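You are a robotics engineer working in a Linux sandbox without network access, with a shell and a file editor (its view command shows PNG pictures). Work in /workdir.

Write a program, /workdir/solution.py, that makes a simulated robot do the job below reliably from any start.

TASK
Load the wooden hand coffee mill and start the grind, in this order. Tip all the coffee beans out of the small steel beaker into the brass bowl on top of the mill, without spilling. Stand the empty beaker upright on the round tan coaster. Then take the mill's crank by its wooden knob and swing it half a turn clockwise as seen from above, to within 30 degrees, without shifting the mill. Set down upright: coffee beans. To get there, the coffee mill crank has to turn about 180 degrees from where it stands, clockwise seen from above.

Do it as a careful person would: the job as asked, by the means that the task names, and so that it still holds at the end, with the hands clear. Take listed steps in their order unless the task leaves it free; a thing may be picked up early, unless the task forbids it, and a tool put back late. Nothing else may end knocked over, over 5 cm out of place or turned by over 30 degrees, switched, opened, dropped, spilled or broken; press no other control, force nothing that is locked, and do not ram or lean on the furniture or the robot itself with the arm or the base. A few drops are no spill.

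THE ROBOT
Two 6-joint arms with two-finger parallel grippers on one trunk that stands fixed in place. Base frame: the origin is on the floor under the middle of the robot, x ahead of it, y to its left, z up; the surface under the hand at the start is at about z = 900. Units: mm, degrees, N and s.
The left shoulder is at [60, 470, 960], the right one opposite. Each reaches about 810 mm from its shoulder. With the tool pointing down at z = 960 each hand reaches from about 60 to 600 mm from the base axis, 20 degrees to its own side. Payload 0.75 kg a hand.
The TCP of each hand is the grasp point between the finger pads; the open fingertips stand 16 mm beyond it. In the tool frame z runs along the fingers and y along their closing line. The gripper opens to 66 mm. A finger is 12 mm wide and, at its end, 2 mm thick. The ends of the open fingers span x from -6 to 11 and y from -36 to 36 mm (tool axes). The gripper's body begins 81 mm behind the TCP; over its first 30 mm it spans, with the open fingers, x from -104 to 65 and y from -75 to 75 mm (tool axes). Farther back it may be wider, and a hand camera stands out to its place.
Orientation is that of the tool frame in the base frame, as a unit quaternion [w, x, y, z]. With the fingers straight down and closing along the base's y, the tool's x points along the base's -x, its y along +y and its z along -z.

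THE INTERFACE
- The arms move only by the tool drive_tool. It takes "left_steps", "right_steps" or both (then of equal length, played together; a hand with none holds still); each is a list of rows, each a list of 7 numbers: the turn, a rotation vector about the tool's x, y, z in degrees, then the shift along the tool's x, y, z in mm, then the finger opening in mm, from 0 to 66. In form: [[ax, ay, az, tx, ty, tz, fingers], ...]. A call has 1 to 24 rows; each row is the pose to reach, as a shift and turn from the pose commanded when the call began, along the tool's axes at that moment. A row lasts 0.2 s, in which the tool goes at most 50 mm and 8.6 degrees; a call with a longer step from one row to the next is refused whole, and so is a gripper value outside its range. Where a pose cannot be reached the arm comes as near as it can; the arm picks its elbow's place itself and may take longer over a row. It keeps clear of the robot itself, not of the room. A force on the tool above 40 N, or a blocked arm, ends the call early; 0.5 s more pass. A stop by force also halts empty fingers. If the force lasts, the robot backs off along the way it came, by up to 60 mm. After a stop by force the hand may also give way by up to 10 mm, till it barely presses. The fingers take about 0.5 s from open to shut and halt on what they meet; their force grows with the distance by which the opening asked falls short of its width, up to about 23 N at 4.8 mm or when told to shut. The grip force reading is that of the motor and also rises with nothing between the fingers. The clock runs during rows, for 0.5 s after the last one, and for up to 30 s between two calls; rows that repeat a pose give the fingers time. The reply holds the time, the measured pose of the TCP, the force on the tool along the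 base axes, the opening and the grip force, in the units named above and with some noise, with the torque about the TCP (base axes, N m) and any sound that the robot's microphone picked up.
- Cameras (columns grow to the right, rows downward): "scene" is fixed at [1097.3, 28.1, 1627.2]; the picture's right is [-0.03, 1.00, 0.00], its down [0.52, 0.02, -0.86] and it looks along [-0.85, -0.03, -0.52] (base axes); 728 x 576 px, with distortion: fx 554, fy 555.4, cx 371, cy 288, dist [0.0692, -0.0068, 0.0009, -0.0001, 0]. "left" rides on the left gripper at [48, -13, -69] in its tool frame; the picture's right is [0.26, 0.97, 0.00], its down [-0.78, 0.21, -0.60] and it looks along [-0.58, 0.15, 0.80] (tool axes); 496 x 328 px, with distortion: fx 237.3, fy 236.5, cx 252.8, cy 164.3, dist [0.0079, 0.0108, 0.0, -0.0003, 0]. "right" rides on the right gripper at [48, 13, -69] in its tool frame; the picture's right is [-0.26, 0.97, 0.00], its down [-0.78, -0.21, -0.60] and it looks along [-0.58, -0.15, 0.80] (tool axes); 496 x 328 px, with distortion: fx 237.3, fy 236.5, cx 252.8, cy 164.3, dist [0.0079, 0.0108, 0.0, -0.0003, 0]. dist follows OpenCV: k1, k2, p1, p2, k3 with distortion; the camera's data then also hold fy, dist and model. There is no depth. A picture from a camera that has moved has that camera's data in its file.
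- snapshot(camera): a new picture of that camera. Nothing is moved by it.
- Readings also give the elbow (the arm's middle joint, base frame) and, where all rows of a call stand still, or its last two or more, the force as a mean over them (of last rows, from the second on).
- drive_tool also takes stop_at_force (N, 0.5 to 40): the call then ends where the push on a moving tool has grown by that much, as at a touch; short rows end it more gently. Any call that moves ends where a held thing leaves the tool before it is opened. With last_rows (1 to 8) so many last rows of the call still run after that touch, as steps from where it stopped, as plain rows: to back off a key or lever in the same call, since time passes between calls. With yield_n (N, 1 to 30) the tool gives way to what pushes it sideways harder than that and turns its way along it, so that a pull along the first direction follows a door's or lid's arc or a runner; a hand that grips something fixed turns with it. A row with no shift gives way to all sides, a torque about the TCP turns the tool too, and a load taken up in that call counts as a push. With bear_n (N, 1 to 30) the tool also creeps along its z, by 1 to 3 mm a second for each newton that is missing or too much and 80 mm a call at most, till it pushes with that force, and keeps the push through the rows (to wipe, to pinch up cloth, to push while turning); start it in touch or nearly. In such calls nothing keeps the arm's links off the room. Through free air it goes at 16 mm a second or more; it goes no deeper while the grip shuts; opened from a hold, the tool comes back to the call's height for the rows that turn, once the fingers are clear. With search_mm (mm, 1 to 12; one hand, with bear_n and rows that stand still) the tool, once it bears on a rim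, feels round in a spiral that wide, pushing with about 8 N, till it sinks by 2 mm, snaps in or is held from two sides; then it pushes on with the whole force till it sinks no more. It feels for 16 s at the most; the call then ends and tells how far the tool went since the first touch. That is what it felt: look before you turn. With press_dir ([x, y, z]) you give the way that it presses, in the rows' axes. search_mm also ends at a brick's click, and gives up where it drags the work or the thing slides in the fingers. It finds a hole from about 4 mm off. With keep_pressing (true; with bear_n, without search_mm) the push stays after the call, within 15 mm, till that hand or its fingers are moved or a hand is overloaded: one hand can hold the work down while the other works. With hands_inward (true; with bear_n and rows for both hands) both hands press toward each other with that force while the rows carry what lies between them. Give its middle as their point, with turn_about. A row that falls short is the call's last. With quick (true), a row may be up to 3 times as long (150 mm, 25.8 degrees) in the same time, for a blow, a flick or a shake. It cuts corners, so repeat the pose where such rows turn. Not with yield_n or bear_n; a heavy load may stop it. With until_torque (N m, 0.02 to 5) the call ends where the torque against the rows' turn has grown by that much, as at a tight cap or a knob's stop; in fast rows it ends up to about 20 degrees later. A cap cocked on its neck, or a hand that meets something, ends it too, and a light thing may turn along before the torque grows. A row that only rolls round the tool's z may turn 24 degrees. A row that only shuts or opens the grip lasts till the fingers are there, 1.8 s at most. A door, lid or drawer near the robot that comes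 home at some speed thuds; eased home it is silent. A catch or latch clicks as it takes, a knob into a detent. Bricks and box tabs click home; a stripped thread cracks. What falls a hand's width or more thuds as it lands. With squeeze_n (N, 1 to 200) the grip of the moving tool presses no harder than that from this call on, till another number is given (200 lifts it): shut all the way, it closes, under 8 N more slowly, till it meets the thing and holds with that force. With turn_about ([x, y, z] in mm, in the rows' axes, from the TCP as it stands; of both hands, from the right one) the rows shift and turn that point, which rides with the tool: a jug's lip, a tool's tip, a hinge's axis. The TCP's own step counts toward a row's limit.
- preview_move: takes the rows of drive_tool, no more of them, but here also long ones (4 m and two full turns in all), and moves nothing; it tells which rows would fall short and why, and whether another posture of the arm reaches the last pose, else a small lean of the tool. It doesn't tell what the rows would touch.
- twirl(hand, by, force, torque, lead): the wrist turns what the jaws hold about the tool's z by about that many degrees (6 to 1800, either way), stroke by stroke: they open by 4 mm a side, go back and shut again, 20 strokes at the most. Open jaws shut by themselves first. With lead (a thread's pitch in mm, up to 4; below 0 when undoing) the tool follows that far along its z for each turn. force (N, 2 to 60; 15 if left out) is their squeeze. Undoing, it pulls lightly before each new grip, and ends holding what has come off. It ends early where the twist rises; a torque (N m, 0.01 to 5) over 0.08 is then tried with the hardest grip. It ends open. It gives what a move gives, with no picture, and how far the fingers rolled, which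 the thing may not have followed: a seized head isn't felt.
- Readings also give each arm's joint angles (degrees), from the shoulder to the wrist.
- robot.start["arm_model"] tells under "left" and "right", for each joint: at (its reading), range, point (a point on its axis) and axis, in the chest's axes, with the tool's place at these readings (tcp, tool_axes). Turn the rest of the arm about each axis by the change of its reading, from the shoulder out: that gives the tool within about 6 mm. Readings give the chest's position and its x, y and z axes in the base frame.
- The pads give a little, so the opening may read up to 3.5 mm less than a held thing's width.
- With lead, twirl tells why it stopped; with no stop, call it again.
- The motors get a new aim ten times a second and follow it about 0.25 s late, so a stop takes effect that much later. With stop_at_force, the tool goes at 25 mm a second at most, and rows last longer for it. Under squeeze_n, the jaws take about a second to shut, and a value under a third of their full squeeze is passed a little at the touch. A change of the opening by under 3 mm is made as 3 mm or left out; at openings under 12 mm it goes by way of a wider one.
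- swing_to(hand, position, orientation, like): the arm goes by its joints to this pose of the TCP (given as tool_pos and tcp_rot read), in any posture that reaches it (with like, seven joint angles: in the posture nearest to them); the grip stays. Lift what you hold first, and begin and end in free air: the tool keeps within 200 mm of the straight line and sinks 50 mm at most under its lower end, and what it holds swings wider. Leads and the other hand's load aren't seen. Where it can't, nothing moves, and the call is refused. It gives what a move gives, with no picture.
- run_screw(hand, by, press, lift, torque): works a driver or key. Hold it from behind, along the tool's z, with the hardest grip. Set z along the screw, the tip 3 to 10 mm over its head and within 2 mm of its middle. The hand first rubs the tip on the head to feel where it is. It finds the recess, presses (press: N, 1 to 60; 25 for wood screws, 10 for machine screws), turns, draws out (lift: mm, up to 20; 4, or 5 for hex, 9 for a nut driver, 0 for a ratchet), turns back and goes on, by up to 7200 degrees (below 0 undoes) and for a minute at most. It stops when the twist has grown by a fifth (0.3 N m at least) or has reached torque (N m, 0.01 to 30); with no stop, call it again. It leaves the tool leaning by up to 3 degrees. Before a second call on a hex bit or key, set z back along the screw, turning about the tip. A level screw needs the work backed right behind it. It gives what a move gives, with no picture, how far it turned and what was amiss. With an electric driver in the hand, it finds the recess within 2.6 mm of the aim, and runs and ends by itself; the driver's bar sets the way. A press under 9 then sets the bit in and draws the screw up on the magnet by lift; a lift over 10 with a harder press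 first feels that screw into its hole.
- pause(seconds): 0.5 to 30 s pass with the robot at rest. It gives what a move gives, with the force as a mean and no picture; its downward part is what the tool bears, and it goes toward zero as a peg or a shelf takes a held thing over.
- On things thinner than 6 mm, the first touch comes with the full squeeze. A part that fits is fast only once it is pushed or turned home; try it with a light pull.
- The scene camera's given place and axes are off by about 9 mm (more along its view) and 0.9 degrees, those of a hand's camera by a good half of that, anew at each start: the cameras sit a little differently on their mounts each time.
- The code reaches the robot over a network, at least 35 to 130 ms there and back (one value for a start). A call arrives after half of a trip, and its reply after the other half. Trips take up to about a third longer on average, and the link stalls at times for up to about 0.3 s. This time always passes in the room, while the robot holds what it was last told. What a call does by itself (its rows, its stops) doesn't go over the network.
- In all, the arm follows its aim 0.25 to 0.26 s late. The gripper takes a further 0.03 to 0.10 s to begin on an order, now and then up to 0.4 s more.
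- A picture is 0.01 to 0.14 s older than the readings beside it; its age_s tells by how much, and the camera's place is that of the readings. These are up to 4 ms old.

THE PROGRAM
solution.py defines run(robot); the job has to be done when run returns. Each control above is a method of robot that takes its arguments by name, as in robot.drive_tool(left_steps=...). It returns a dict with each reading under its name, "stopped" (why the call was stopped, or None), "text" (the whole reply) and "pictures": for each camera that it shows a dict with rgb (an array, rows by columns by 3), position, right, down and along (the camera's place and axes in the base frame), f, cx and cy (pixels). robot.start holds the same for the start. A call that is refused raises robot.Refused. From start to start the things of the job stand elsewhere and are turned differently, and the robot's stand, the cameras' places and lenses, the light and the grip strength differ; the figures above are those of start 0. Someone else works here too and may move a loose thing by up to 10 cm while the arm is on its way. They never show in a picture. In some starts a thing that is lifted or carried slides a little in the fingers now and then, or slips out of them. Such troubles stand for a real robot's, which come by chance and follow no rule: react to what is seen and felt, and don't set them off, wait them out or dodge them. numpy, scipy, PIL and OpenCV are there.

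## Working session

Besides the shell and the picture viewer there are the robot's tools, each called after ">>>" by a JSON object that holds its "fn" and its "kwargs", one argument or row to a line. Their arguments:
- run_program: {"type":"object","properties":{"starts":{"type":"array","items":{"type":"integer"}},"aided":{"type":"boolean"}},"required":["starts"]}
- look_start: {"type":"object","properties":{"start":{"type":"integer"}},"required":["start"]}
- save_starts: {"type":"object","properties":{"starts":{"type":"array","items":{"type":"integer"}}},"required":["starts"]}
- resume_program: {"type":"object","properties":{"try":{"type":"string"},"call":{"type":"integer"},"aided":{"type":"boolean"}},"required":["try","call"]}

Start 0 reads:
time_s: 0.0
left_tool_pos: [300.3, 470.3, 1158.1]
left_tcp_rot: [-0.004, 0.0, 1.0, 0.0]
left_ft_force: [0.0, 0.9, -0.1]
left_ft_torque: [-0.02, 0.05, -0.03]
left_width: 65.9
left_finger_force: 0.1
left_joint angles: [-0.1, -19.3, 0.0, 90.8, 0.0, 108.9, -0.2]
left_elbow: [17.0, 470.0, 1263.0]
right_tool_pos: [300.5, -469.6, 1158.3]
right_tcp_rot: [-0.003, 0.001, 1.0, 0.001]
right_ft_force: [-0.4, -0.6, -0.3]
right_ft_torque: [-0.05, -0.04, 0.02]
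right_width: 65.9
right_finger_force: 0.1
right_joint angles: [0.0, -19.2, 0.0, 90.8, 0.1, 108.9, 0.1]
right_elbow: [16.9, -469.9, 1263.1]
chest position: [-0.1, 0.0, 959.8]
chest axes: [[1.0, 0.0, 0.0], [0.0, 1.0, 0.0], [0.0, 0.0, 1.0]]
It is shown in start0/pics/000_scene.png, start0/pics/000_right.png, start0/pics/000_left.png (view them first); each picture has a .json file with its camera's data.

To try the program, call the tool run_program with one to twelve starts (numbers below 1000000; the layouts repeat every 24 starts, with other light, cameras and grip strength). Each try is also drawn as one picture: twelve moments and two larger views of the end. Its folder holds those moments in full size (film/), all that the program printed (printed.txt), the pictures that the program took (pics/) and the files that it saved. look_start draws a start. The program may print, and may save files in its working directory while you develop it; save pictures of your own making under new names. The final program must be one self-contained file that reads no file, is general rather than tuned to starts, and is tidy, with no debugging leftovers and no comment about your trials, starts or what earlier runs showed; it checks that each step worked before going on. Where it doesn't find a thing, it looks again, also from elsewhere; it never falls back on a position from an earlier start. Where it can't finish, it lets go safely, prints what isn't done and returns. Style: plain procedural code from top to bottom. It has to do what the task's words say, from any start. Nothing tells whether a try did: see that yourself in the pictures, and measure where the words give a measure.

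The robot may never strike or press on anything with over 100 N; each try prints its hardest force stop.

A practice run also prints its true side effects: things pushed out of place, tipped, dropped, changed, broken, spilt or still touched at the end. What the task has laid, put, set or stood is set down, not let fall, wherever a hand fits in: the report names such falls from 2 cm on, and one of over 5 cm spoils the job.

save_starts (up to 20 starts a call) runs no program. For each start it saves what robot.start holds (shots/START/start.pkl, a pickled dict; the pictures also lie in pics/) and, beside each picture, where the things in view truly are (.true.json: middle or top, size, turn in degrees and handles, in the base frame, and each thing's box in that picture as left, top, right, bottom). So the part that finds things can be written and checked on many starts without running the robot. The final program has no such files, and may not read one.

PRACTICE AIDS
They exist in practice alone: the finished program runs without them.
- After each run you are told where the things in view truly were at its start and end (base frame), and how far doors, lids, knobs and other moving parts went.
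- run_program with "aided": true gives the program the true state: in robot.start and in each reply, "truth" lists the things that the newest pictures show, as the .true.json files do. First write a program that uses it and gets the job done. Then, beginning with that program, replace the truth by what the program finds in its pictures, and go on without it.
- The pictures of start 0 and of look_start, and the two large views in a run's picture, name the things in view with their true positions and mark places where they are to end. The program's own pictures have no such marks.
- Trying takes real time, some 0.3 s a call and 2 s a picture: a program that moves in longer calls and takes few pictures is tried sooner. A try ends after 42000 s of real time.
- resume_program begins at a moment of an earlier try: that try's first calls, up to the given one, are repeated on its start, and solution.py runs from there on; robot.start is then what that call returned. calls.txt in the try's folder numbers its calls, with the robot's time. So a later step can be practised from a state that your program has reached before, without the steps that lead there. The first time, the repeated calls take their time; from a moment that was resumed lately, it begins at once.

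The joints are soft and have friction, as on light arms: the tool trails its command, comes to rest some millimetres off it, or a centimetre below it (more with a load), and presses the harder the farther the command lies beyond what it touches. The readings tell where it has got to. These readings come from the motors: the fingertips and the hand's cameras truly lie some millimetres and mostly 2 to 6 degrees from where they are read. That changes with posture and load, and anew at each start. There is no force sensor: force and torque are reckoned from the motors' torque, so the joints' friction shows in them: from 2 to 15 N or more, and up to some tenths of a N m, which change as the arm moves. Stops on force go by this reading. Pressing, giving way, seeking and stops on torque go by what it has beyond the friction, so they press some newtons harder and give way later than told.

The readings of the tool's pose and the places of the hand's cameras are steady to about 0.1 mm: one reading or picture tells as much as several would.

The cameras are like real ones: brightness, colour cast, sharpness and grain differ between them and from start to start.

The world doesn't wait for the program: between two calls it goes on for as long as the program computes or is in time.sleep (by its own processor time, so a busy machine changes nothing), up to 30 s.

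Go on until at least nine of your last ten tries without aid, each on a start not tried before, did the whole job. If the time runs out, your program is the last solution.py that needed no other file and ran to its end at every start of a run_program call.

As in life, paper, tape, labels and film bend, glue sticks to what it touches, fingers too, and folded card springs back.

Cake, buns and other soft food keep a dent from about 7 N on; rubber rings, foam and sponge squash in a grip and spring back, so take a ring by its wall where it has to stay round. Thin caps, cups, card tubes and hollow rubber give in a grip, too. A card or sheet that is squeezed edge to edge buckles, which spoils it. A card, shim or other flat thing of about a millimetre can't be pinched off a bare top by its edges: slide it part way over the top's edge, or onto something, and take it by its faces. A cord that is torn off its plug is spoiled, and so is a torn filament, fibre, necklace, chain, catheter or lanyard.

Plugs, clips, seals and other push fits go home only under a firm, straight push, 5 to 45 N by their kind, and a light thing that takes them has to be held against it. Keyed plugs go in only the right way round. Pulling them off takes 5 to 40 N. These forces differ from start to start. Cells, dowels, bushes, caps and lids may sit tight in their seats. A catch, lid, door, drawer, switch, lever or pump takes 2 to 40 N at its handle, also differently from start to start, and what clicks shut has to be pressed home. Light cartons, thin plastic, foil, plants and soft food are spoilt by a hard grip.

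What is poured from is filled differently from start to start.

```bash
cd /workdir; ls -laR . | head -50; cat start0/pics/*.json; nproc; free -g; python3 -c "import cv2, scipy, numpy, sys; print(cv2.__version__, scipy.__version__, numpy.__version__, sys.version)"; pip list 2>/dev/null
```

```text
.:
total 16
drwxr-xr-x  4 agent agent 4096 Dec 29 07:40 .
drwxr-xr-x 22 root  root  4096 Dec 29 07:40 ..
drwxr-xr-x  2 agent agent 4096 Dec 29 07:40 pics
drwxr-xr-x  3 agent agent 4096 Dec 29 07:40 start0

./pics:
total 8
drwxr-xr-x 2 agent agent 4096 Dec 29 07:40 .
drwxr-xr-x 4 agent agent 4096 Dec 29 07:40 ..

./start0:
total 12
drwxr-xr-x 3 agent agent 4096 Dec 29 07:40 .
drwxr-xr-x 4 agent agent 4096 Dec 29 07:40 ..
drwxr-xr-x 2 agent agent 4096 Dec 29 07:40 pics

./start0/pics:
total 1148
drwxr-xr-x 2 agent agent   4096 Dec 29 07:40 .
drwxr-xr-x 3 agent agent   4096 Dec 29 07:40 ..
-rw-r--r-- 1 agent agent    271 Jan  1  1970 000_left.json
-rw-r--r-- 1 agent agent 230320 Jan  1  1970 000_left.png
-rw-r--r-- 1 agent agent    272 Jan  1  1970 000_right.json
-rw-r--r-- 1 agent agent 254375 Jan  1  1970 000_right.png
-rw-r--r-- 1 agent agent    273 Jan  1  1970 000_scene.json
-rw-r--r-- 1 agent agent 663007 Jan  1  1970 000_scene.png
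{"position": [253.0, 457.5, 1227.2], "right": [-0.2562, 0.9666, 0.0014], "down": [0.7809, 0.2062, 0.5895], "along": [0.5695, 0.1522, -0.8077], "f": 237.3, "cx": 252.8, "cy": 164.3, "fy": 236.5, "dist": [0.0079, 0.0108, 0.0, -0.0003, 0], "model": "radial", "age_s": 0.025}{"position": [254.1, -458.0, 1227.8], "right": [0.2579, 0.9662, -0.0006], "down": [0.7802, -0.2078, 0.59], "along": [0.5699, -0.1527, -0.8074], "f": 237.3, "cx": 252.8, "cy": 164.3, "fy": 236.5, "dist": [0.0079, 0.0108, 0.0, -0.0003, 0], "model": "radial", "age_s": 0.024}{"position": [1097.3, 28.1, 1627.2], "right": [-0.03, 0.9995, 0.0], "down": [0.5181, 0.0156, -0.8552], "along": [-0.8548, -0.0257, -0.5183], "f": 554.0, "cx": 371.0, "cy": 288.0, "fy": 555.4, "dist": [0.0692, -0.0068, 0.0009, -0.0001, 0], "model": "radial", "age_s": 0.034}2
               total        used        free      shared  buff/cache   available
Mem:               3           0           3           0           0           3
Swap:              0           0           0
4.12.0 1.16.1 2.3.5 3.13.15 (main, Aug  5 2026, 12:25:43) [GCC 15.3.0]
```

View /workdir/start0/pics/000_scene.png

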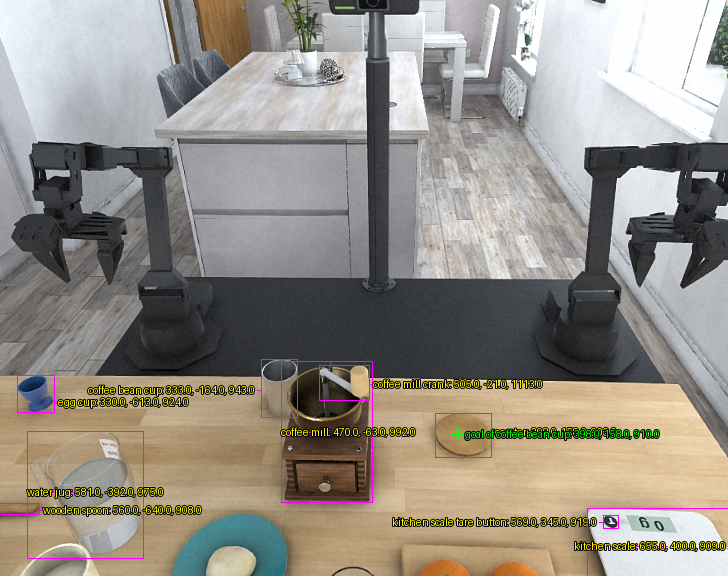

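View /workdir/start0/pics/000_left.png

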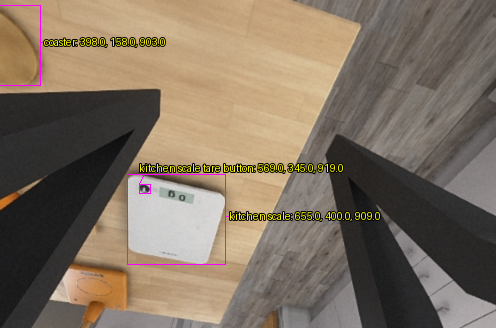

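View /workdir/start0/pics/000_right.png

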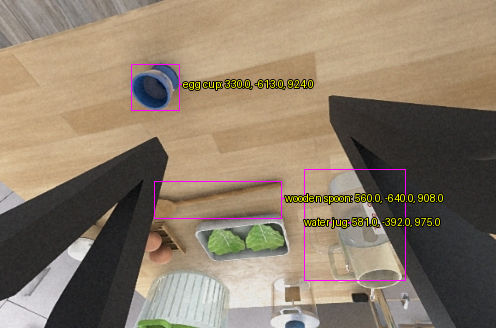

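>>> {"fn": "save_starts", "kwargs": {
  "starts": [0,1,2,3,4,5,6,7,8,9,10,11,12,13,14,15,16,17,18,19]
}}

```text
shots/0: start.pkl, pics/000_scene.true.json, pics/000_right.true.json, pics/000_left.true.json
shots/1: start.pkl, pics/000_scene.true.json, pics/000_right.true.json, pics/000_left.true.json
shots/2: start.pkl, pics/000_scene.true.json, pics/000_right.true.json, pics/000_left.true.json
shots/3: start.pkl, pics/000_scene.true.json, pics/000_right.true.json, pics/000_left.true.json
shots/4: start.pkl, pics/000_scene.true.json, pics/000_right.true.json, pics/000_left.true.json
shots/5: start.pkl, pics/000_scene.true.json, pics/000_right.true.json, pics/000_left.true.json
shots/6: start.pkl, pics/000_scene.true.json, pics/000_right.true.json, pics/000_left.true.json
shots/7: start.pkl, pics/000_scene.true.json, pics/000_right.true.json, pics/000_left.true.json
shots/8: start.pkl, pics/000_scene.true.json, pics/000_right.true.json, pics/000_left.true.json
shots/9: start.pkl, pics/000_scene.true.json, pics/000_right.true.json, pics/000_left.true.json
shots/10: start.pkl, pics/000_scene.true.json, pics/000_right.true.json, pics/000_left.true.json
shots/11: start.pkl, pics/000_scene.true.json, pics/000_right.true.json, pics/000_left.true.json
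shots/12: start.pkl, pics/000_scene.true.json, pics/000_right.true.json, pics/000_left.true.json
shots/13: start.pkl, pics/000_scene.true.json, pics/000_right.true.json, pics/000_left.true.json
shots/14: start.pkl, pics/000_scene.true.json, pics/000_right.true.json, pics/000_left.true.json
shots/15: start.pkl, pics/000_scene.true.json, pics/000_right.true.json, pics/000_left.true.json
shots/16: start.pkl, pics/000_scene.true.json, pics/000_right.true.json, pics/000_left.true.json
shots/17: start.pkl, pics/000_scene.true.json, pics/000_right.true.json, pics/000_left.true.json
shots/18: start.pkl, pics/000_scene.true.json, pics/000_right.true.json, pics/000_left.true.json
shots/19: start.pkl, pics/000_scene.true.json, pics/000_right.true.json, pics/000_left.true.json
```

>>> {"fn": "save_starts", "kwargs": {
  "starts": [20,21,22,23,24,25,26,27,28,29,30,31,32,33,34,35,36,37,38,39]
}}

```text
shots/20: start.pkl, pics/000_scene.true.json, pics/000_right.true.json, pics/000_left.true.json
shots/21: start.pkl, pics/000_scene.true.json, pics/000_right.true.json, pics/000_left.true.json
shots/22: start.pkl, pics/000_scene.true.json, pics/000_right.true.json, pics/000_left.true.json
shots/23: start.pkl, pics/000_scene.true.json, pics/000_right.true.json, pics/000_left.true.json
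shots/24: start.pkl, pics/000_scene.true.json, pics/000_right.true.json, pics/000_left.true.json
shots/25: start.pkl, pics/000_scene.true.json, pics/000_right.true.json, pics/000_left.true.json
shots/26: start.pkl, pics/000_scene.true.json, pics/000_right.true.json, pics/000_left.true.json
shots/27: start.pkl, pics/000_scene.true.json, pics/000_right.true.json, pics/000_left.true.json
shots/28: start.pkl, pics/000_scene.true.json, pics/000_right.true.json, pics/000_left.true.json
shots/29: start.pkl, pics/000_scene.true.json, pics/000_right.true.json, pics/000_left.true.json
shots/30: start.pkl, pics/000_scene.true.json, pics/000_right.true.json, pics/000_left.true.json
shots/31: start.pkl, pics/000_scene.true.json, pics/000_right.true.json, pics/000_left.true.json
shots/32: start.pkl, pics/000_scene.true.json, pics/000_right.true.json, pics/000_left.true.json
shots/33: start.pkl, pics/000_scene.true.json, pics/000_right.true.json, pics/000_left.true.json
shots/34: start.pkl, pics/000_scene.true.json, pics/000_right.true.json, pics/000_left.true.json
shots/35: start.pkl, pics/000_scene.true.json, pics/000_right.true.json, pics/000_left.true.json
shots/36: start.pkl, pics/000_scene.true.json, pics/000_right.true.json, pics/000_left.true.json
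shots/37: start.pkl, pics/000_scene.true.json, pics/000_right.true.json, pics/000_left.true.json
shots/38: start.pkl, pics/000_scene.true.json, pics/000_right.true.json, pics/000_left.true.json
shots/39: start.pkl, pics/000_scene.true.json, pics/000_right.true.json, pics/000_left.true.json
```

```bash
cd /workdir; ls; ls -R shots/0; cat shots/0/pics/000_scene.true.json; python3 -c "
import pickle
d=pickle.load(open('shots/0/start.pkl','rb'))
for k,v in d.items():
    if k=='pictures':
        for c,p in v.items(): print(c,{a:(b.shape if a=='rgb' else b) for a,b in p.items()})
    else: print(k,':',v)
"
```

```text
pics
shots
start0
shots/0:
pics
start.pkl

shots/0/pics:
000_left.json
000_left.png
000_left.true.json
000_right.json
000_right.png
000_right.true.json
000_scene.json
000_scene.png
000_scene.true.json
{"time_s": 0.0, "things": [{"name": "coffee bean cup", "centre": [333.0, -164.0, 943.0], "size": [62.0, 62.0, 85.0], "yaw": 158.0, "tilt": 0, "foot_top_z": [900.0, 985.0], "box": [261, 359, 297, 417]}, {"name": "coffee mill", "centre": [470.0, -63.0, 992.0], "size": [130.0, 130.0, 185.0], "yaw": 90.0, "tilt": 0, "foot_top_z": [900.0, 1085.0], "box": [281, 361, 372, 502]}, {"name": "coaster", "centre": [398.0, 158.0, 903.0], "size": [94.0, 94.0, 7.0], "yaw": -1.0, "tilt": 0, "foot_top_z": [900.0, 907.0], "box": [435, 413, 491, 457]}, {"name": "coffee mill crank", "centre": [505.0, -21.0, 1113.0], "handles": [[515.0, -9.0, 1124.0]], "moves": "turns", "axis": [0.0, 0.0, -1.0], "pivot": [470.0, -63.0, 1084.0], "now": 40.0, "shut_open": [0.0, 360.0], "box": [319, 365, 369, 400]}, {"name": "egg cup", "centre": [330.0, -613.0, 924.0], "size": [46.0, 46.0, 48.0], "yaw": 90.0, "tilt": 0, "foot_top_z": [900.0, 948.0], "box": [17, 375, 54, 412]}, {"name": "water jug", "centre":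 [581.0, -392.0, 975.0], "size": [136.0, 92.0, 150.0], "yaw": -100.0, "tilt": 0, "foot_top_z": [900.0, 1050.0], "handles": [[571.0, -451.0, 983.0]], "box": [27, 431, 143, 558]}, {"name": "kitchen scale tare button", "centre": [569.0, 345.0, 919.0], "handles": [[569.0, 345.0, 921.0]], "moves": "slides", "axis": [0.0, 0.0, -1.0], "now": -0.0, "shut_open": [0.0, 2.0], "box": [603, 515, 618, 528]}, {"name": "wooden spoon", "centre": [560.0, -640.0, 908.0], "size": [299.0, 48.0, 16.0], "yaw": -87.0, "tilt": 0, "foot_top_z": [900.0, 916.0], "handles": [[557.0, -581.0, 906.0]], "box": [-4, 503, 39, 514]}, {"name": "kitchen scale", "centre": [655.0, 400.0, 909.0], "size": [170.0, 220.0, 18.0], "yaw": -90.0, "tilt": 0, "foot_top_z": [900.0, 918.0], "box": [587, 508, 748, 587]}]}stopped : None
text : time_s: 0.0
left_tool_pos: [300.3, 470.3, 1158.1]
left_tcp_rot: [-0.004, 0.0, 1.0, 0.0]
left_ft_force: [0.0, 0.9, -0.1]
left_ft_torque: [-0.02, 0.05, -0.03]
left_width: 65.9
left_finger_force: 0.1
left_joint angles: [-0.1, -19.3, 0.0, 90.8, 0.0, 108.9, -0.2]
left_elbow: [17.0, 470.0, 1263.0]
right_tool_pos: [300.5, -469.6, 1158.3]
right_tcp_rot: [-0.003, 0.001, 1.0, 0.001]
right_ft_force: [-0.4, -0.6, -0.3]
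right_ft_torque: [-0.05, -0.04, 0.02]
right_width: 65.9
right_finger_force: 0.1
right_joint angles: [0.0, -19.2, 0.0, 90.8, 0.1, 108.9, 0.1]
right_elbow: [16.9, -469.9, 1263.1]
chest position: [-0.1, 0.0, 959.8]
chest axes: [[1.0, 0.0, 0.0], [0.0, 1.0, 0.0], [0.0, 0.0, 1.0]]
time_s : 0.0
left_tool_pos : [300.3, 470.3, 1158.1]
left_tcp_rot : [-0.004, 0.0, 1.0, 0.0]
left_ft_force : [0.0, 0.9, -0.1]
left_ft_torque : [-0.02, 0.05, -0.03]
left_width : 65.9
left_finger_force : 0.1
left_joint angles : [-0.1, -19.3, 0.0, 90.8, 0.0, 108.9, -0.2]
left_elbow : [17.0, 470.0, 1263.0]
right_tool_pos : [300.5, -469.6, 1158.3]
right_tcp_rot : [-0.003, 0.001, 1.0, 0.001]
right_ft_force : [-0.4, -0.6, -0.3]
right_ft_torque : [-0.05, -0.04, 0.02]
right_width : 65.9
right_finger_force : 0.1
right_joint angles : [0.0, -19.2, 0.0, 90.8, 0.1, 108.9, 0.1]
right_elbow : [16.9, -469.9, 1263.1]
chest position : [-0.1, 0.0, 959.8]
chest axes : [[1.0, 0.0, 0.0], [0.0, 1.0, 0.0], [0.0, 0.0, 1.0]]
scene {'position': array([1097.3,   28.1, 1627.2]), 'right': array([-0.03  ,  0.9995,  0.    ]), 'down': array([ 0.5181,  0.0156, -0.8552]), 'along': array([-0.8548, -0.0257, -0.5183]), 'f': 554.0, 'cx': 371.0, 'cy': 288.0, 'fy': 555.4, 'dist': array([ 0.0692, -0.0068,  0.0009, -0.0001,  0.    ]), 'model': 'radial', 'age_s': 0.034, 'rgb': (576, 728, 3)}
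right {'position': array([ 254.1, -458. , 1227.8]), 'right': array([ 2.579e-01,  9.662e-01, -6.000e-04]), 'down': array([ 0.7802, -0.2078,  0.59  ]), 'along': array([ 0.5699, -0.1527, -0.8074]), 'f': 237.3, 'cx': 252.8, 'cy': 164.3, 'fy': 236.5, 'dist': array([ 0.0079,  0.0108,  0.    , -0.0003,  0.    ]), 'model': 'radial', 'age_s': 0.024, 'rgb': (328, 496, 3)}
left {'position': array([ 253. ,  457.5, 1227.2]), 'right': array([-0.2562,  0.9666,  0.0014]), 'down': array([0.7809, 0.2062, 0.5895]), 'along': array([ 0.5695,  0.1522, -0.8077]), 'f': 237.3, 'cx': 252.8, 'cy': 164.3, 'fy': 236.5, 'dist': array([ 0.0079,  0.0108,  0.    , -0.0003,  0.    ]), 'model': 'radial', 'age_s': 0.025, 'rgb': (328, 496, 3)}
arm_model : {'left': {'at': [-0.14, -19.27, 0.0, 90.83, 0.01, 108.91, -0.16], 'range': [[-175.0, 175.0], [-104.0, 70.0], [0.0, 0.0], [2.0, 178.0], [-175.0, 175.0], [-105.0, 126.0], [-175.0, 175.0]], 'point': [[60.0, 470.0, -48.0], [60.0, 470.0, 0.0], [60.0, 470.0, 0.0], [17.2, 469.9, 302.8], [207.0, 470.3, 366.1], [301.8, 470.6, 397.7], [301.0, 470.6, 293.0]], 'axis': [[0.0, 0.0, -1.0], [-0.0024, 1.0, 0.0], [0.0, 0.0, 0.0], [-0.0024, 1.0, 0.0], [-0.9487, -0.0022, -0.3163], [-0.0023, 1.0, -0.0002], [0.0082, 0.0002, 1.0]], 'slides': [False, False, False, False, False, False, False], 'tcp': [300.3, 470.5, 198.0], 'tool_axes': [[-1.0, -0.0003, 0.0074], [-0.0003, 1.0, -0.0002], [-0.0074, -0.0002, -1.0]]}, 'right': {'at': [0.01, -19.23, 0.0, 90.78, 0.14, 108.9, 0.12], 'range': [[-175.0, 175.0], [-104.0, 70.0], [0.0, 0.0], [2.0, 178.0], [-175.0, 175.0], [-105.0, 126.0], [-175.0, 175.0]], 'point': [[60.0, -470.0, -48.1], [60.0, -470.0, 0.0], [60.0, -470.0, 0.0], [17.4, -470.0, 302.9], [207.1, -470.0, 366.2], [302.0, -470.0, 397.8], [301.2, -469.7, 293.1]], 'axis': [[0.0, 0.0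, 1.0], [-0.0002, 1.0, 0.0], [0.0, 0.0, 0.0], [-0.0002, 1.0, 0.0], [0.9486, 0.0002, 0.3165], [-0.0009, 1.0, 0.0023], [-0.0078, 0.0023, -1.0]], 'slides': [False, False, False, False, False, False, False], 'tcp': [300.5, -469.5, 198.1], 'tool_axes': [[-1.0, 0.002, 0.007], [0.002, 1.0, 0.0022], [-0.007, 0.0023, -1.0]]}}
```

```bash
cd /workdir; python3 -c "
import json,pickle,numpy as np
for s in range(40):
    t=json.load(open(f'shots/{s}/pics/000_scene.true.json'))['things']
    d=pickle.load(open(f'shots/{s}/start.pkl','rb'))
    T={x['name']:x for x in t}
    c=T.get('coffee bean cup');m=T.get('coffee mill');k=T.get('coffee mill crank');o=T.get('coaster')
    print(s,'cup',c['centre'],c['size'][::2],'mill',m['centre'],m['size'][::2],m['yaw'],'knob',k['handles'][0],k['pivot'][2],k['now'],'R',round(np.hypot(*(np.array(k['handles'][0])-k['pivot'])[:2]),1),'coast',o['centre'],o['size'][::2], 'cam',d['pictures']['scene']['position'], d['left_tool_pos'])
"
python3 -c "
from PIL import Image
for g in range(6):
    W=Image.new('RGB',(728*2,576*2))
    for i in range(4):
        W.paste(Image.open(f'/workdir/shots/{g*4+i}/pics/000_scene.png'),((i%2)*728,(i//2)*576))
    W.save(f'/tmp/m{g}.png')
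"
```

```text
0 cup [333.0, -164.0, 943.0] [62.0, 85.0] mill [470.0, -63.0, 992.0] [130.0, 185.0] 90.0 knob [515.0, -9.0, 1124.0] 1084.0 40.0 R 70.3 coast [398.0, 158.0, 903.0] [94.0, 7.0] cam [1097.3   28.1 1627.2] [300.3, 470.3, 1158.1]
1 cup [522.0, -192.0, 943.0] [62.0, 85.0] mill [480.0, -33.0, 992.0] [130.0, 185.0] 119.0 knob [493.0, 36.0, 1124.0] 1084.0 40.0 R 70.2 coast [332.0, 288.0, 903.0] [94.0, 7.0] cam [ 733.8 -617.7 1702.6] [300.5, 469.8, 1158.1]
2 cup [400.0, -291.0, 943.0] [62.0, 85.0] mill [466.0, -110.0, 992.0] [130.0, 185.0] 63.0 knob [531.0, -83.0, 1124.0] 1084.0 40.0 R 70.4 coast [418.0, 123.0, 903.0] [94.0, 7.0] cam [ 307.8  642.1 1824.6] [300.1, 469.9, 1158.6]
3 cup [375.0, -201.0, 943.0] [62.0, 85.0] mill [495.0, -28.0, 992.0] [130.0, 185.0] 71.0 knob [555.0, 8.0, 1124.0] 1084.0 40.0 R 70.0 coast [306.0, 115.0, 903.0] [94.0, 7.0] cam [ -81.7 -664.1 1643.3] [300.3, 470.4, 1157.9]
4 cup [327.0, -223.0, 943.0] [62.0, 85.0] mill [411.0, -54.0, 992.0] [130.0, 185.0] 68.0 knob [473.0, -21.0, 1124.0] 1084.0 40.0 R 70.2 coast [374.0, 183.0, 903.0] [94.0, 7.0] cam [-297.9  722.3 2024.5] [300.5, 469.6, 1158.0]
5 cup [479.0, -284.0, 943.0] [62.0, 85.0] mill [413.0, -29.0, 992.0] [130.0, 185.0] 64.0 knob [477.0, -1.0, 1124.0] 1084.0 40.0 R 69.9 coast [358.0, 194.0, 903.0] [94.0, 7.0] cam [ 787.3  552.4 1725.3] [300.7, 469.7, 1158.3]
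6 cup [306.0, -332.0, 943.0] [62.0, 85.0] mill [450.0, -64.0, 992.0] [130.0, 185.0] 84.0 knob [501.0, -16.0, 1124.0] 1084.0 40.0 R 70.0 coast [292.0, 65.0, 903.0] [94.0, 7.0] cam [ 659.  -661.2 1679.2] [300.2, 469.8, 1158.4]
7 cup [534.0, -281.0, 943.0] [62.0, 85.0] mill [480.0, -87.0, 992.0] [130.0, 185.0] 107.0 knob [508.0, -23.0, 1124.0] 1084.0 40.0 R 69.9 coast [377.0, 112.0, 903.0] [94.0, 7.0] cam [-146.1 -516.2 1735.7] [300.3, 470.3, 1157.9]
8 cup [393.0, -405.0, 943.0] [62.0, 85.0] mill [476.0, -131.0, 992.0] [130.0, 185.0] 102.0 knob [509.0, -69.0, 1124.0] 1084.0 40.0 R 70.2 coast [410.0, 50.0, 903.0] [94.0, 7.0] cam [1026.3 -223.6 1782.7] [300.4, 469.9, 1158.0]
9 cup [492.0, -229.0, 943.0] [62.0, 85.0] mill [503.0, 7.0, 992.0] [130.0, 185.0] 71.0 knob [563.0, 43.0, 1124.0] 1084.0 40.0 R 70.0 coast [500.0, 177.0, 903.0] [94.0, 7.0] cam [ 918.5 -541.1 1707.2] [300.1, 469.8, 1157.9]
10 cup [454.0, -337.0, 943.0] [62.0, 85.0] mill [544.0, -64.0, 992.0] [130.0, 185.0] 80.0 knob [597.0, -19.0, 1124.0] 1084.0 40.0 R 69.5 coast [478.0, 123.0, 903.0] [94.0, 7.0] cam [1162.  -212.4 1655.7] [299.9, 470.1, 1158.3]
11 cup [462.0, -416.0, 943.0] [62.0, 85.0] mill [469.0, -15.0, 992.0] [130.0, 185.0] 79.0 knob [524.0, 29.0, 1124.0] 1084.0 40.0 R 70.4 coast [291.0, 13.0, 903.0] [94.0, 7.0] cam [ 617.2  798.1 1632.5] [300.2, 470.0, 1158.6]
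12 cup [278.0, -285.0, 943.0] [62.0, 85.0] mill [410.0, -45.0, 992.0] [130.0, 185.0] 99.0 knob [446.0, 15.0, 1124.0] 1084.0 40.0 R 70.0 coast [312.0, 261.0, 903.0] [94.0, 7.0] cam [ 941.2 -296.2 1695.9] [300.2, 470.6, 1157.9]
13 cup [509.0, -310.0, 943.0] [62.0, 85.0] mill [510.0, -64.0, 992.0] [130.0, 185.0] 70.0 knob [571.0, -29.0, 1124.0] 1084.0 40.0 R 70.3 coast [445.0, 233.0, 903.0] [94.0, 7.0] cam [ 700.1 -672.3 1719.1] [300.2, 470.4, 1158.3]
14 cup [330.0, -320.0, 943.0] [62.0, 85.0] mill [409.0, -53.0, 992.0] [130.0, 185.0] 85.0 knob [459.0, -4.0, 1124.0] 1084.0 40.0 R 70.0 coast [374.0, 132.0, 903.0] [94.0, 7.0] cam [ 590.3 -557.3 1822.3] [300.3, 470.3, 1158.2]
15 cup [355.0, -347.0, 943.0] [62.0, 85.0] mill [501.0, -37.0, 992.0] [130.0, 185.0] 72.0 knob [561.0, 0.0, 1124.0] 1084.0 40.0 R 70.5 coast [392.0, 166.0, 903.0] [94.0, 7.0] cam [ 577.4  745.5 1645.2] [300.4, 469.6, 1158.1]
16 cup [341.0, -185.0, 943.0] [62.0, 85.0] mill [482.0, -18.0, 992.0] [130.0, 185.0] 88.0 knob [529.0, 34.0, 1124.0] 1084.0 40.0 R 70.1 coast [321.0, 89.0, 903.0] [94.0, 7.0] cam [ 679.5 -556.6 1793.7] [300.3, 470.0, 1158.0]
17 cup [317.0, -283.0, 943.0] [62.0, 85.0] mill [458.0, -82.0, 992.0] [130.0, 185.0] 66.0 knob [521.0, -51.0, 1124.0] 1084.0 40.0 R 70.2 coast [498.0, 102.0, 903.0] [94.0, 7.0] cam [ 768.3  537.9 1750. ] [300.2, 469.8, 1158.2]
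18 cup [317.0, -223.0, 943.0] [62.0, 85.0] mill [498.0, 33.0, 992.0] [130.0, 185.0] 87.0 knob [546.0, 84.0, 1124.0] 1084.0 40.0 R 70.0 coast [416.0, 217.0, 903.0] [94.0, 7.0] cam [ 972.9 -233.9 1762.4] [300.6, 470.3, 1158.0]
19 cup [369.0, -223.0, 943.0] [62.0, 85.0] mill [498.0, 112.0, 992.0] [130.0, 185.0] 81.0 knob [551.0, 158.0, 1124.0] 1084.0 40.0 R 70.2 coast [331.0, 205.0, 903.0] [94.0, 7.0] cam [ 441.5 -639.8 1813.5] [300.2, 470.4, 1158.0]
20 cup [490.0, -185.0, 943.0] [62.0, 85.0] mill [555.0, -50.0, 992.0] [130.0, 185.0] 90.0 knob [600.0, 4.0, 1124.0] 1084.0 40.0 R 70.3 coast [420.0, 74.0, 903.0] [94.0, 7.0] cam [ 327.3  652.4 1814.5] [300.6, 469.4, 1158.2]
21 cup [423.0, -270.0, 943.0] [62.0, 85.0] mill [469.0, -118.0, 992.0] [130.0, 185.0] 105.0 knob [499.0, -55.0, 1124.0] 1084.0 40.0 R 69.8 coast [507.0, 72.0, 903.0] [94.0, 7.0] cam [   8.   568.8 1790.2] [300.4, 470.1, 1158.3]
22 cup [284.0, -250.0, 943.0] [62.0, 85.0] mill [458.0, -71.0, 992.0] [130.0, 185.0] 119.0 knob [472.0, -2.0, 1124.0] 1084.0 40.0 R 70.4 coast [321.0, 108.0, 903.0] [94.0, 7.0] cam [ 796.6 -132.6 1918.1] [300.4, 470.3, 1157.8]
23 cup [312.0, -156.0, 943.0] [62.0, 85.0] mill [476.0, -47.0, 992.0] [130.0, 185.0] 72.0 knob [536.0, -10.0, 1124.0] 1084.0 40.0 R 70.5 coast [425.0, 206.0, 903.0] [94.0, 7.0] cam [1035.7 -223.1 1672.8] [300.6, 470.3, 1157.7]
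24 cup [333.0, -164.0, 943.0] [62.0, 85.0] mill [470.0, -63.0, 992.0] [130.0, 185.0] 90.0 knob [515.0, -9.0, 1124.0] 1084.0 40.0 R 70.3 coast [398.0, 158.0, 903.0] [94.0, 7.0] cam [ 463.7  533.9 1893.5] [300.2, 470.5, 1157.9]
25 cup [522.0, -192.0, 943.0] [62.0, 85.0] mill [480.0, -33.0, 992.0] [130.0, 185.0] 119.0 knob [493.0, 36.0, 1124.0] 1084.0 40.0 R 70.2 coast [332.0, 288.0, 903.0] [94.0, 7.0] cam [ -52.3  420.8 1888.1] [300.3, 469.8, 1157.9]
26 cup [400.0, -291.0, 943.0] [62.0, 85.0] mill [466.0, -110.0, 992.0] [130.0, 185.0] 63.0 knob [531.0, -83.0, 1124.0] 1084.0 40.0 R 70.4 coast [418.0, 123.0, 903.0] [94.0, 7.0] cam [ 233.5  655.7 1800.9] [300.3, 469.6, 1158.6]
27 cup [375.0, -201.0, 943.0] [62.0, 85.0] mill [495.0, -28.0, 992.0] [130.0, 185.0] 71.0 knob [555.0, 8.0, 1124.0] 1084.0 40.0 R 70.0 coast [306.0, 115.0, 903.0] [94.0, 7.0] cam [-136.3 -605.5 1672.3] [300.1, 470.2, 1158.1]
28 cup [327.0, -223.0, 943.0] [62.0, 85.0] mill [411.0, -54.0, 992.0] [130.0, 185.0] 68.0 knob [473.0, -21.0, 1124.0] 1084.0 40.0 R 70.2 coast [374.0, 183.0, 903.0] [94.0, 7.0] cam [ 908.1 -330.9 1749.5] [300.6, 469.7, 1158.0]
29 cup [479.0, -284.0, 943.0] [62.0, 85.0] mill [413.0, -29.0, 992.0] [130.0, 185.0] 64.0 knob [477.0, -1.0, 1124.0] 1084.0 40.0 R 69.9 coast [358.0, 194.0, 903.0] [94.0, 7.0] cam [ 731.3  615.7 1702.8] [300.7, 469.6, 1158.2]
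30 cup [306.0, -332.0, 943.0] [62.0, 85.0] mill [450.0, -64.0, 992.0] [130.0, 185.0] 84.0 knob [501.0, -16.0, 1124.0] 1084.0 40.0 R 70.0 coast [292.0, 65.0, 903.0] [94.0, 7.0] cam [-174.1 -520.3 1766.1] [300.4, 469.7, 1158.6]
31 cup [534.0, -281.0, 943.0] [62.0, 85.0] mill [480.0, -87.0, 992.0] [130.0, 185.0] 107.0 knob [508.0, -23.0, 1124.0] 1084.0 40.0 R 69.9 coast [377.0, 112.0, 903.0] [94.0, 7.0] cam [-118.6 -411.7 1837.3] [300.5, 470.4, 1157.9]
32 cup [393.0, -405.0, 943.0] [62.0, 85.0] mill [476.0, -131.0, 992.0] [130.0, 185.0] 102.0 knob [509.0, -69.0, 1124.0] 1084.0 40.0 R 70.2 coast [410.0, 50.0, 903.0] [94.0, 7.0] cam [-295.4 -327.6 1758.5] [300.5, 470.0, 1158.1]
33 cup [492.0, -229.0, 943.0] [62.0, 85.0] mill [503.0, 7.0, 992.0] [130.0, 185.0] 71.0 knob [563.0, 43.0, 1124.0] 1084.0 40.0 R 70.0 coast [500.0, 177.0, 903.0] [94.0, 7.0] cam [ 138.5  531.3 1882.5] [300.2, 469.9, 1158.0]
34 cup [454.0, -337.0, 943.0] [62.0, 85.0] mill [544.0, -64.0, 992.0] [130.0, 185.0] 80.0 knob [597.0, -19.0, 1124.0] 1084.0 40.0 R 69.5 coast [478.0, 123.0, 903.0] [94.0, 7.0] cam [ 950.7  -17.5 1924.5] [300.1, 470.2, 1158.1]
35 cup [462.0, -416.0, 943.0] [62.0, 85.0] mill [469.0, -15.0, 992.0] [130.0, 185.0] 79.0 knob [524.0, 29.0, 1124.0] 1084.0 40.0 R 70.4 coast [291.0, 13.0, 903.0] [94.0, 7.0] cam [ 620.1  779.  1649.4] [300.0, 470.2, 1158.3]
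36 cup [278.0, -285.0, 943.0] [62.0, 85.0] mill [410.0, -45.0, 992.0] [130.0, 185.0] 99.0 knob [446.0, 15.0, 1124.0] 1084.0 40.0 R 70.0 coast [312.0, 261.0, 903.0] [94.0, 7.0] cam [ 199.2 -535.3 1908.8] [300.2, 470.3, 1158.1]
37 cup [509.0, -310.0, 943.0] [62.0, 85.0] mill [510.0, -64.0, 992.0] [130.0, 185.0] 70.0 knob [571.0, -29.0, 1124.0] 1084.0 40.0 R 70.3 coast [445.0, 233.0, 903.0] [94.0, 7.0] cam [ 754.9 -622.8 1744. ] [300.2, 470.4, 1158.5]
38 cup [330.0, -320.0, 943.0] [62.0, 85.0] mill [409.0, -53.0, 992.0] [130.0, 185.0] 85.0 knob [459.0, -4.0, 1124.0] 1084.0 40.0 R 70.0 coast [374.0, 132.0, 903.0] [94.0, 7.0] cam [ -78.  -558.4 1793.9] [300.0, 470.2, 1158.3]
39 cup [355.0, -347.0, 943.0] [62.0, 85.0] mill [501.0, -37.0, 992.0] [130.0, 185.0] 72.0 knob [561.0, 0.0, 1124.0] 1084.0 40.0 R 70.5 coast [392.0, 166.0, 903.0] [94.0, 7.0] cam [ 783.3 -333.7 1901.2] [300.4, 469.5, 1158.2]
```

View /tmp/m0.png

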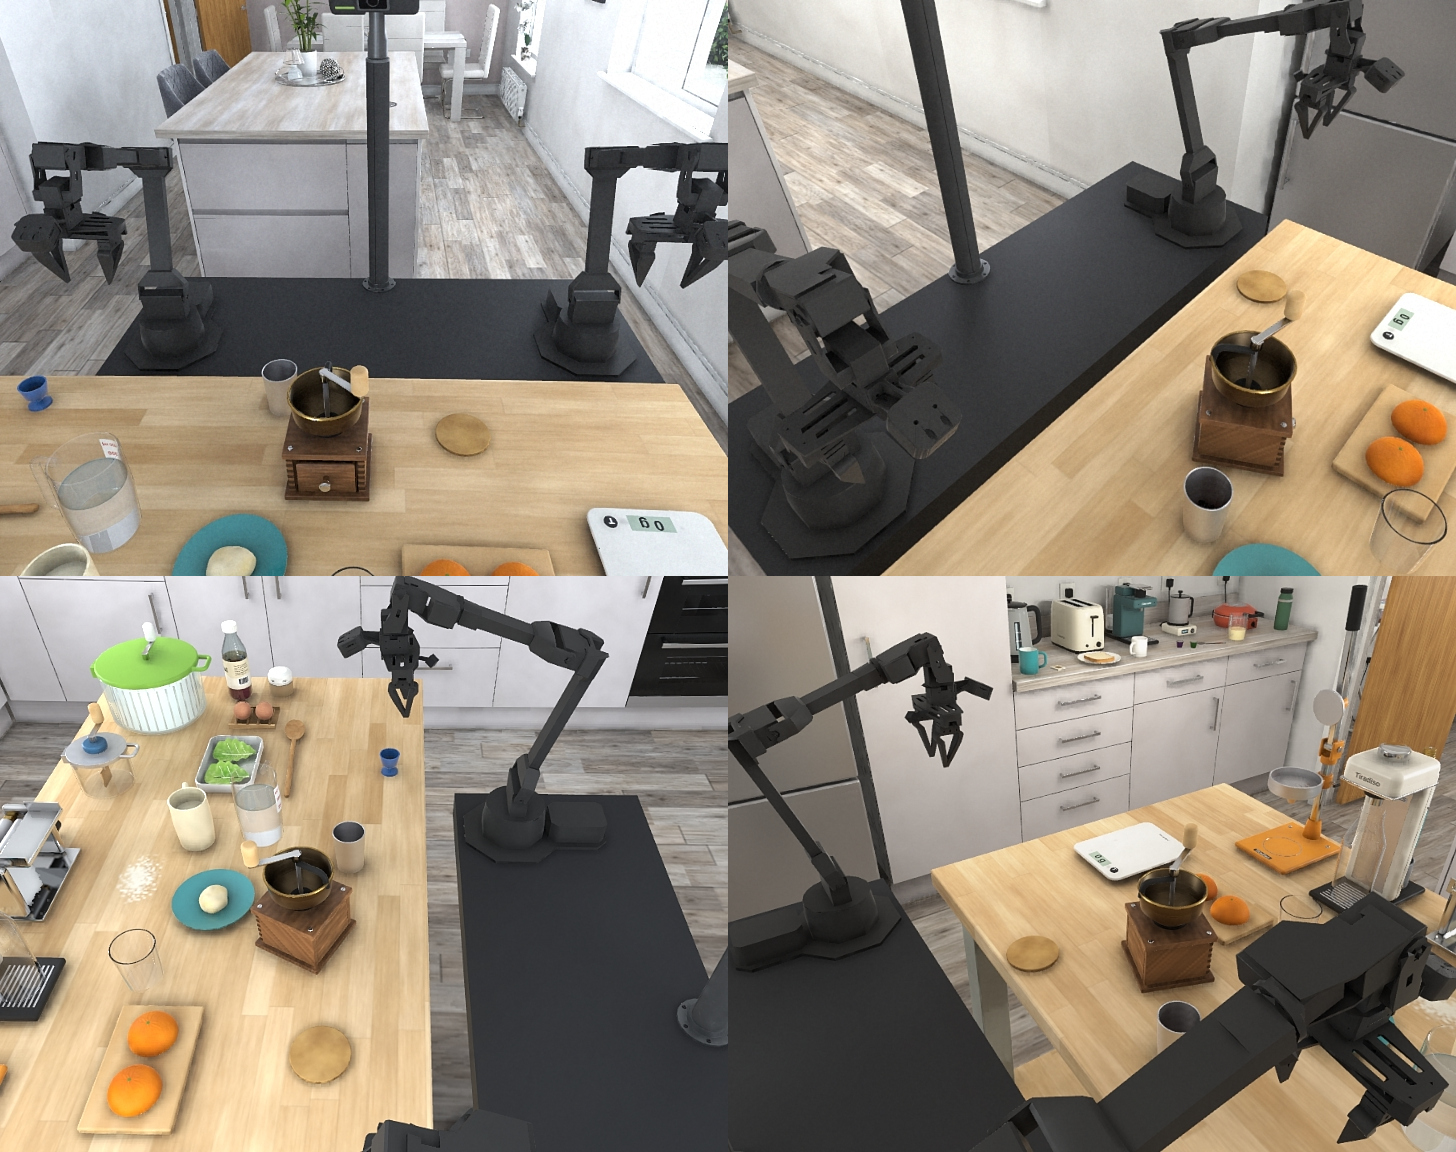

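View /tmp/m1.png

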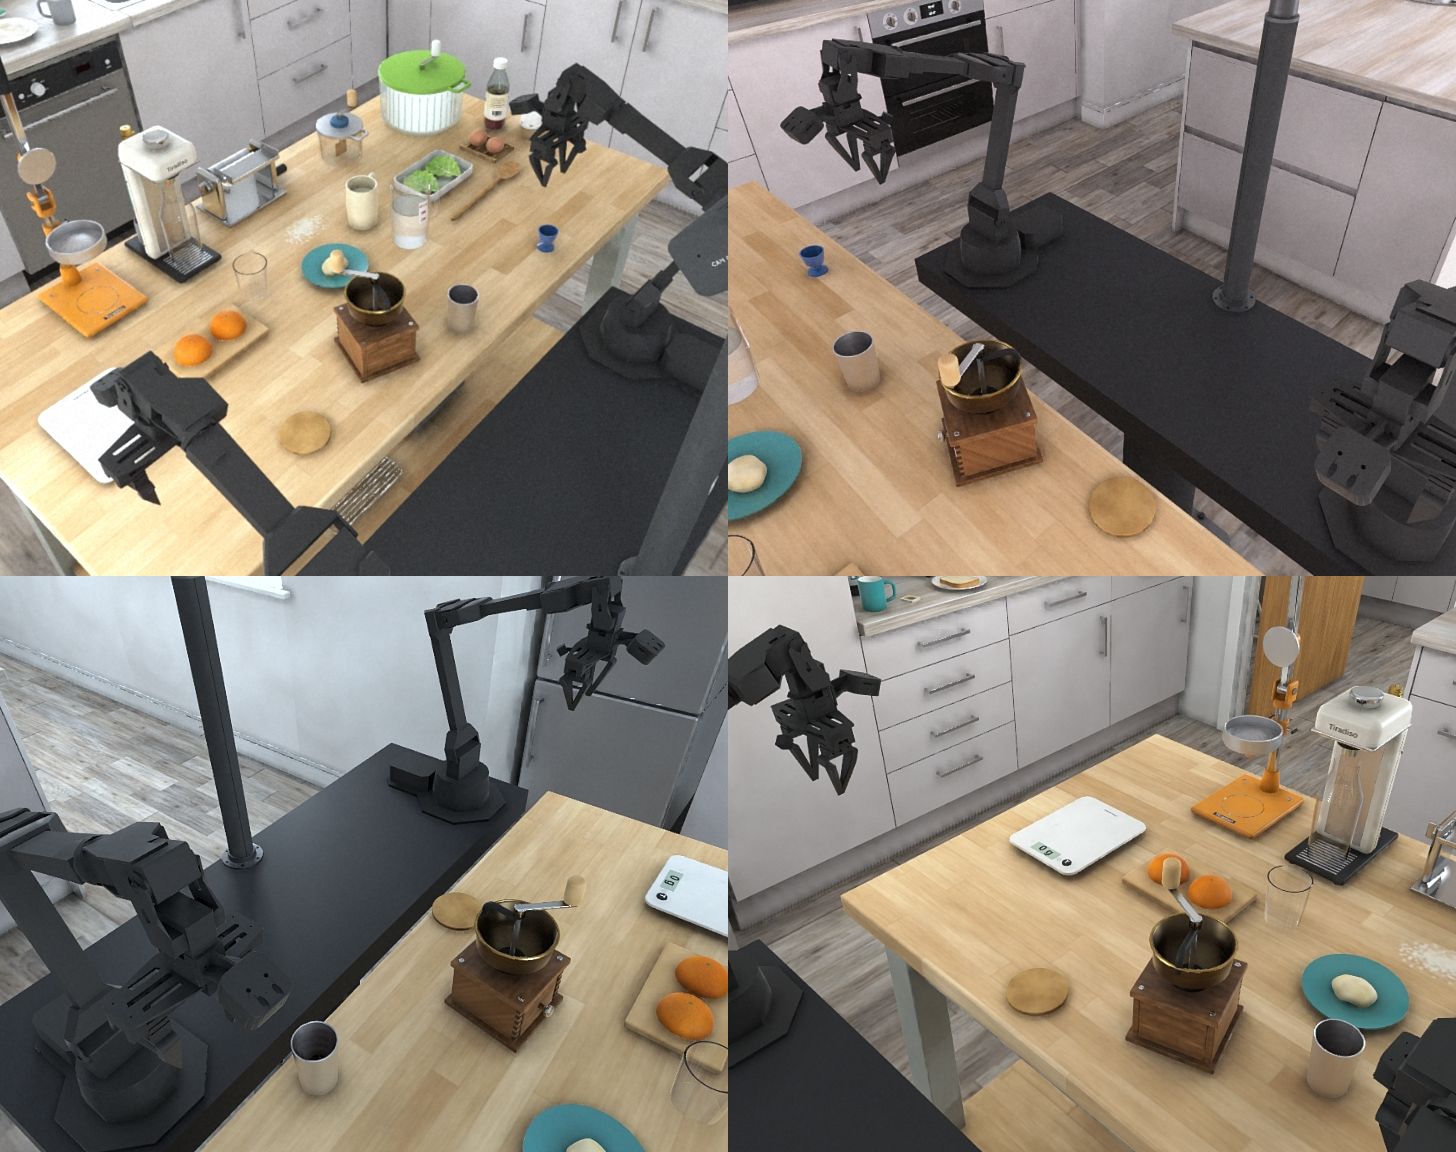

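View /tmp/m2.png

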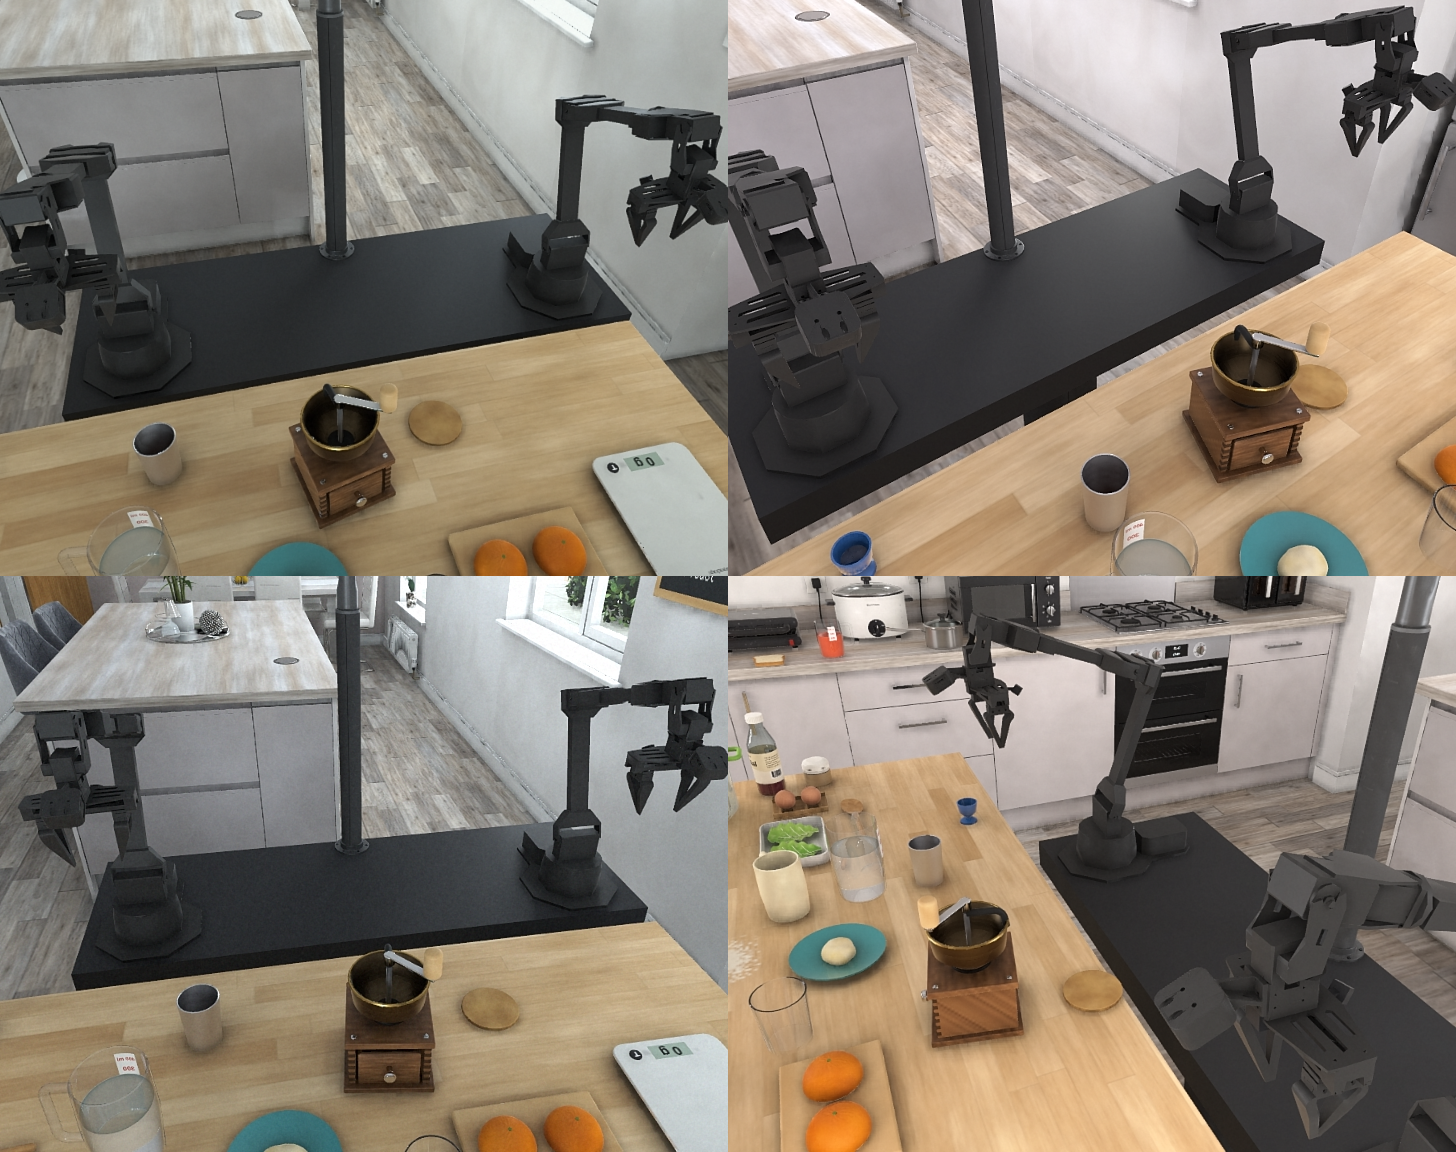

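```bash
cd /workdir; cat > lib.py <<'EOF'
import json,pickle,numpy as np,cv2
from PIL import Image
def load(s):
    d=pickle.load(open(f'/workdir/shots/{s}/start.pkl','rb'))
    T={}
    for c in ('scene','left','right'):
        for x in json.load(open(f'/workdir/shots/{s}/pics/000_{c}.true.json'))['things']:
            if x['name'] not in T: T[x['name']]=x
    return d,T
def sheet(ims,cols,path):
    h=max(i.shape[0] for i in ims);w=max(i.shape[1] for i in ims)
    rows=(len(ims)+cols-1)//cols
    W=np.zeros((rows*h,cols*w,3),np.uint8)
    for k,i in enumerate(ims):
        W[(k//cols)*h:(k//cols)*h+i.shape[0],(k%cols)*w:(k%cols)*w+i.shape[1]]=i
    Image.fromarray(W).save(path)
def crop(rgb,cx,cy,r,scale):
    M=np.array([[scale,0,(r-cx)*scale],[0,scale,(r-cy)*scale]],float)
    return cv2.warpAffine(rgb,M,(int(2*r*scale),int(2*r*scale)),flags=cv2.INTER_CUBIC)
EOF
python3 -c "
from lib import *
ims=[]
for s in [0,1,2,5,6,7,9,11,13,14,15,16]:
    d,T=load(s);b=T['coffee mill']['box']
    ims.append(crop(d['pictures']['scene']['rgb'],(b[0]+b[2])/2,(b[1]+b[3])/2-5,95,2.3))
sheet(ims,4,'/tmp/a.png')
ims=[]
for s in range(24):
    d,T=load(s);b=T['coffee bean cup']['box']
    ims.append(crop(d['pictures']['scene']['rgb'],(b[0]+b[2])/2,(b[1]+b[3])/2,48,2.6))
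sheet(ims,6,'/tmp/b.png')
A={}
for s in range(40):
    d,T=load(s)
    for k,v in T.items():
        A.setdefault(k,[]).append((tuple(v['centre']),tuple(v.get('size',()))))
for k,v in A.items(): print(k,len(set(v)),v[0])
"
```

```text
coffee bean cup 24 ((333.0, -164.0, 943.0), (62.0, 62.0, 85.0))
coffee mill 24 ((470.0, -63.0, 992.0), (130.0, 130.0, 185.0))
coaster 24 ((398.0, 158.0, 903.0), (94.0, 94.0, 7.0))
coffee mill crank 24 ((505.0, -21.0, 1113.0), ())
egg cup 24 ((330.0, -613.0, 924.0), (46.0, 46.0, 48.0))
water jug 8 ((581.0, -392.0, 975.0), (136.0, 92.0, 150.0))
kitchen scale tare button 7 ((569.0, 345.0, 919.0), ())
wooden spoon 5 ((560.0, -640.0, 908.0), (299.0, 48.0, 16.0))
kitchen scale 3 ((655.0, 400.0, 909.0), (170.0, 220.0, 18.0))
coffee grounds box 1 ((492.0, -128.0, 940.0), (88.0, 120.0, 60.0))
```

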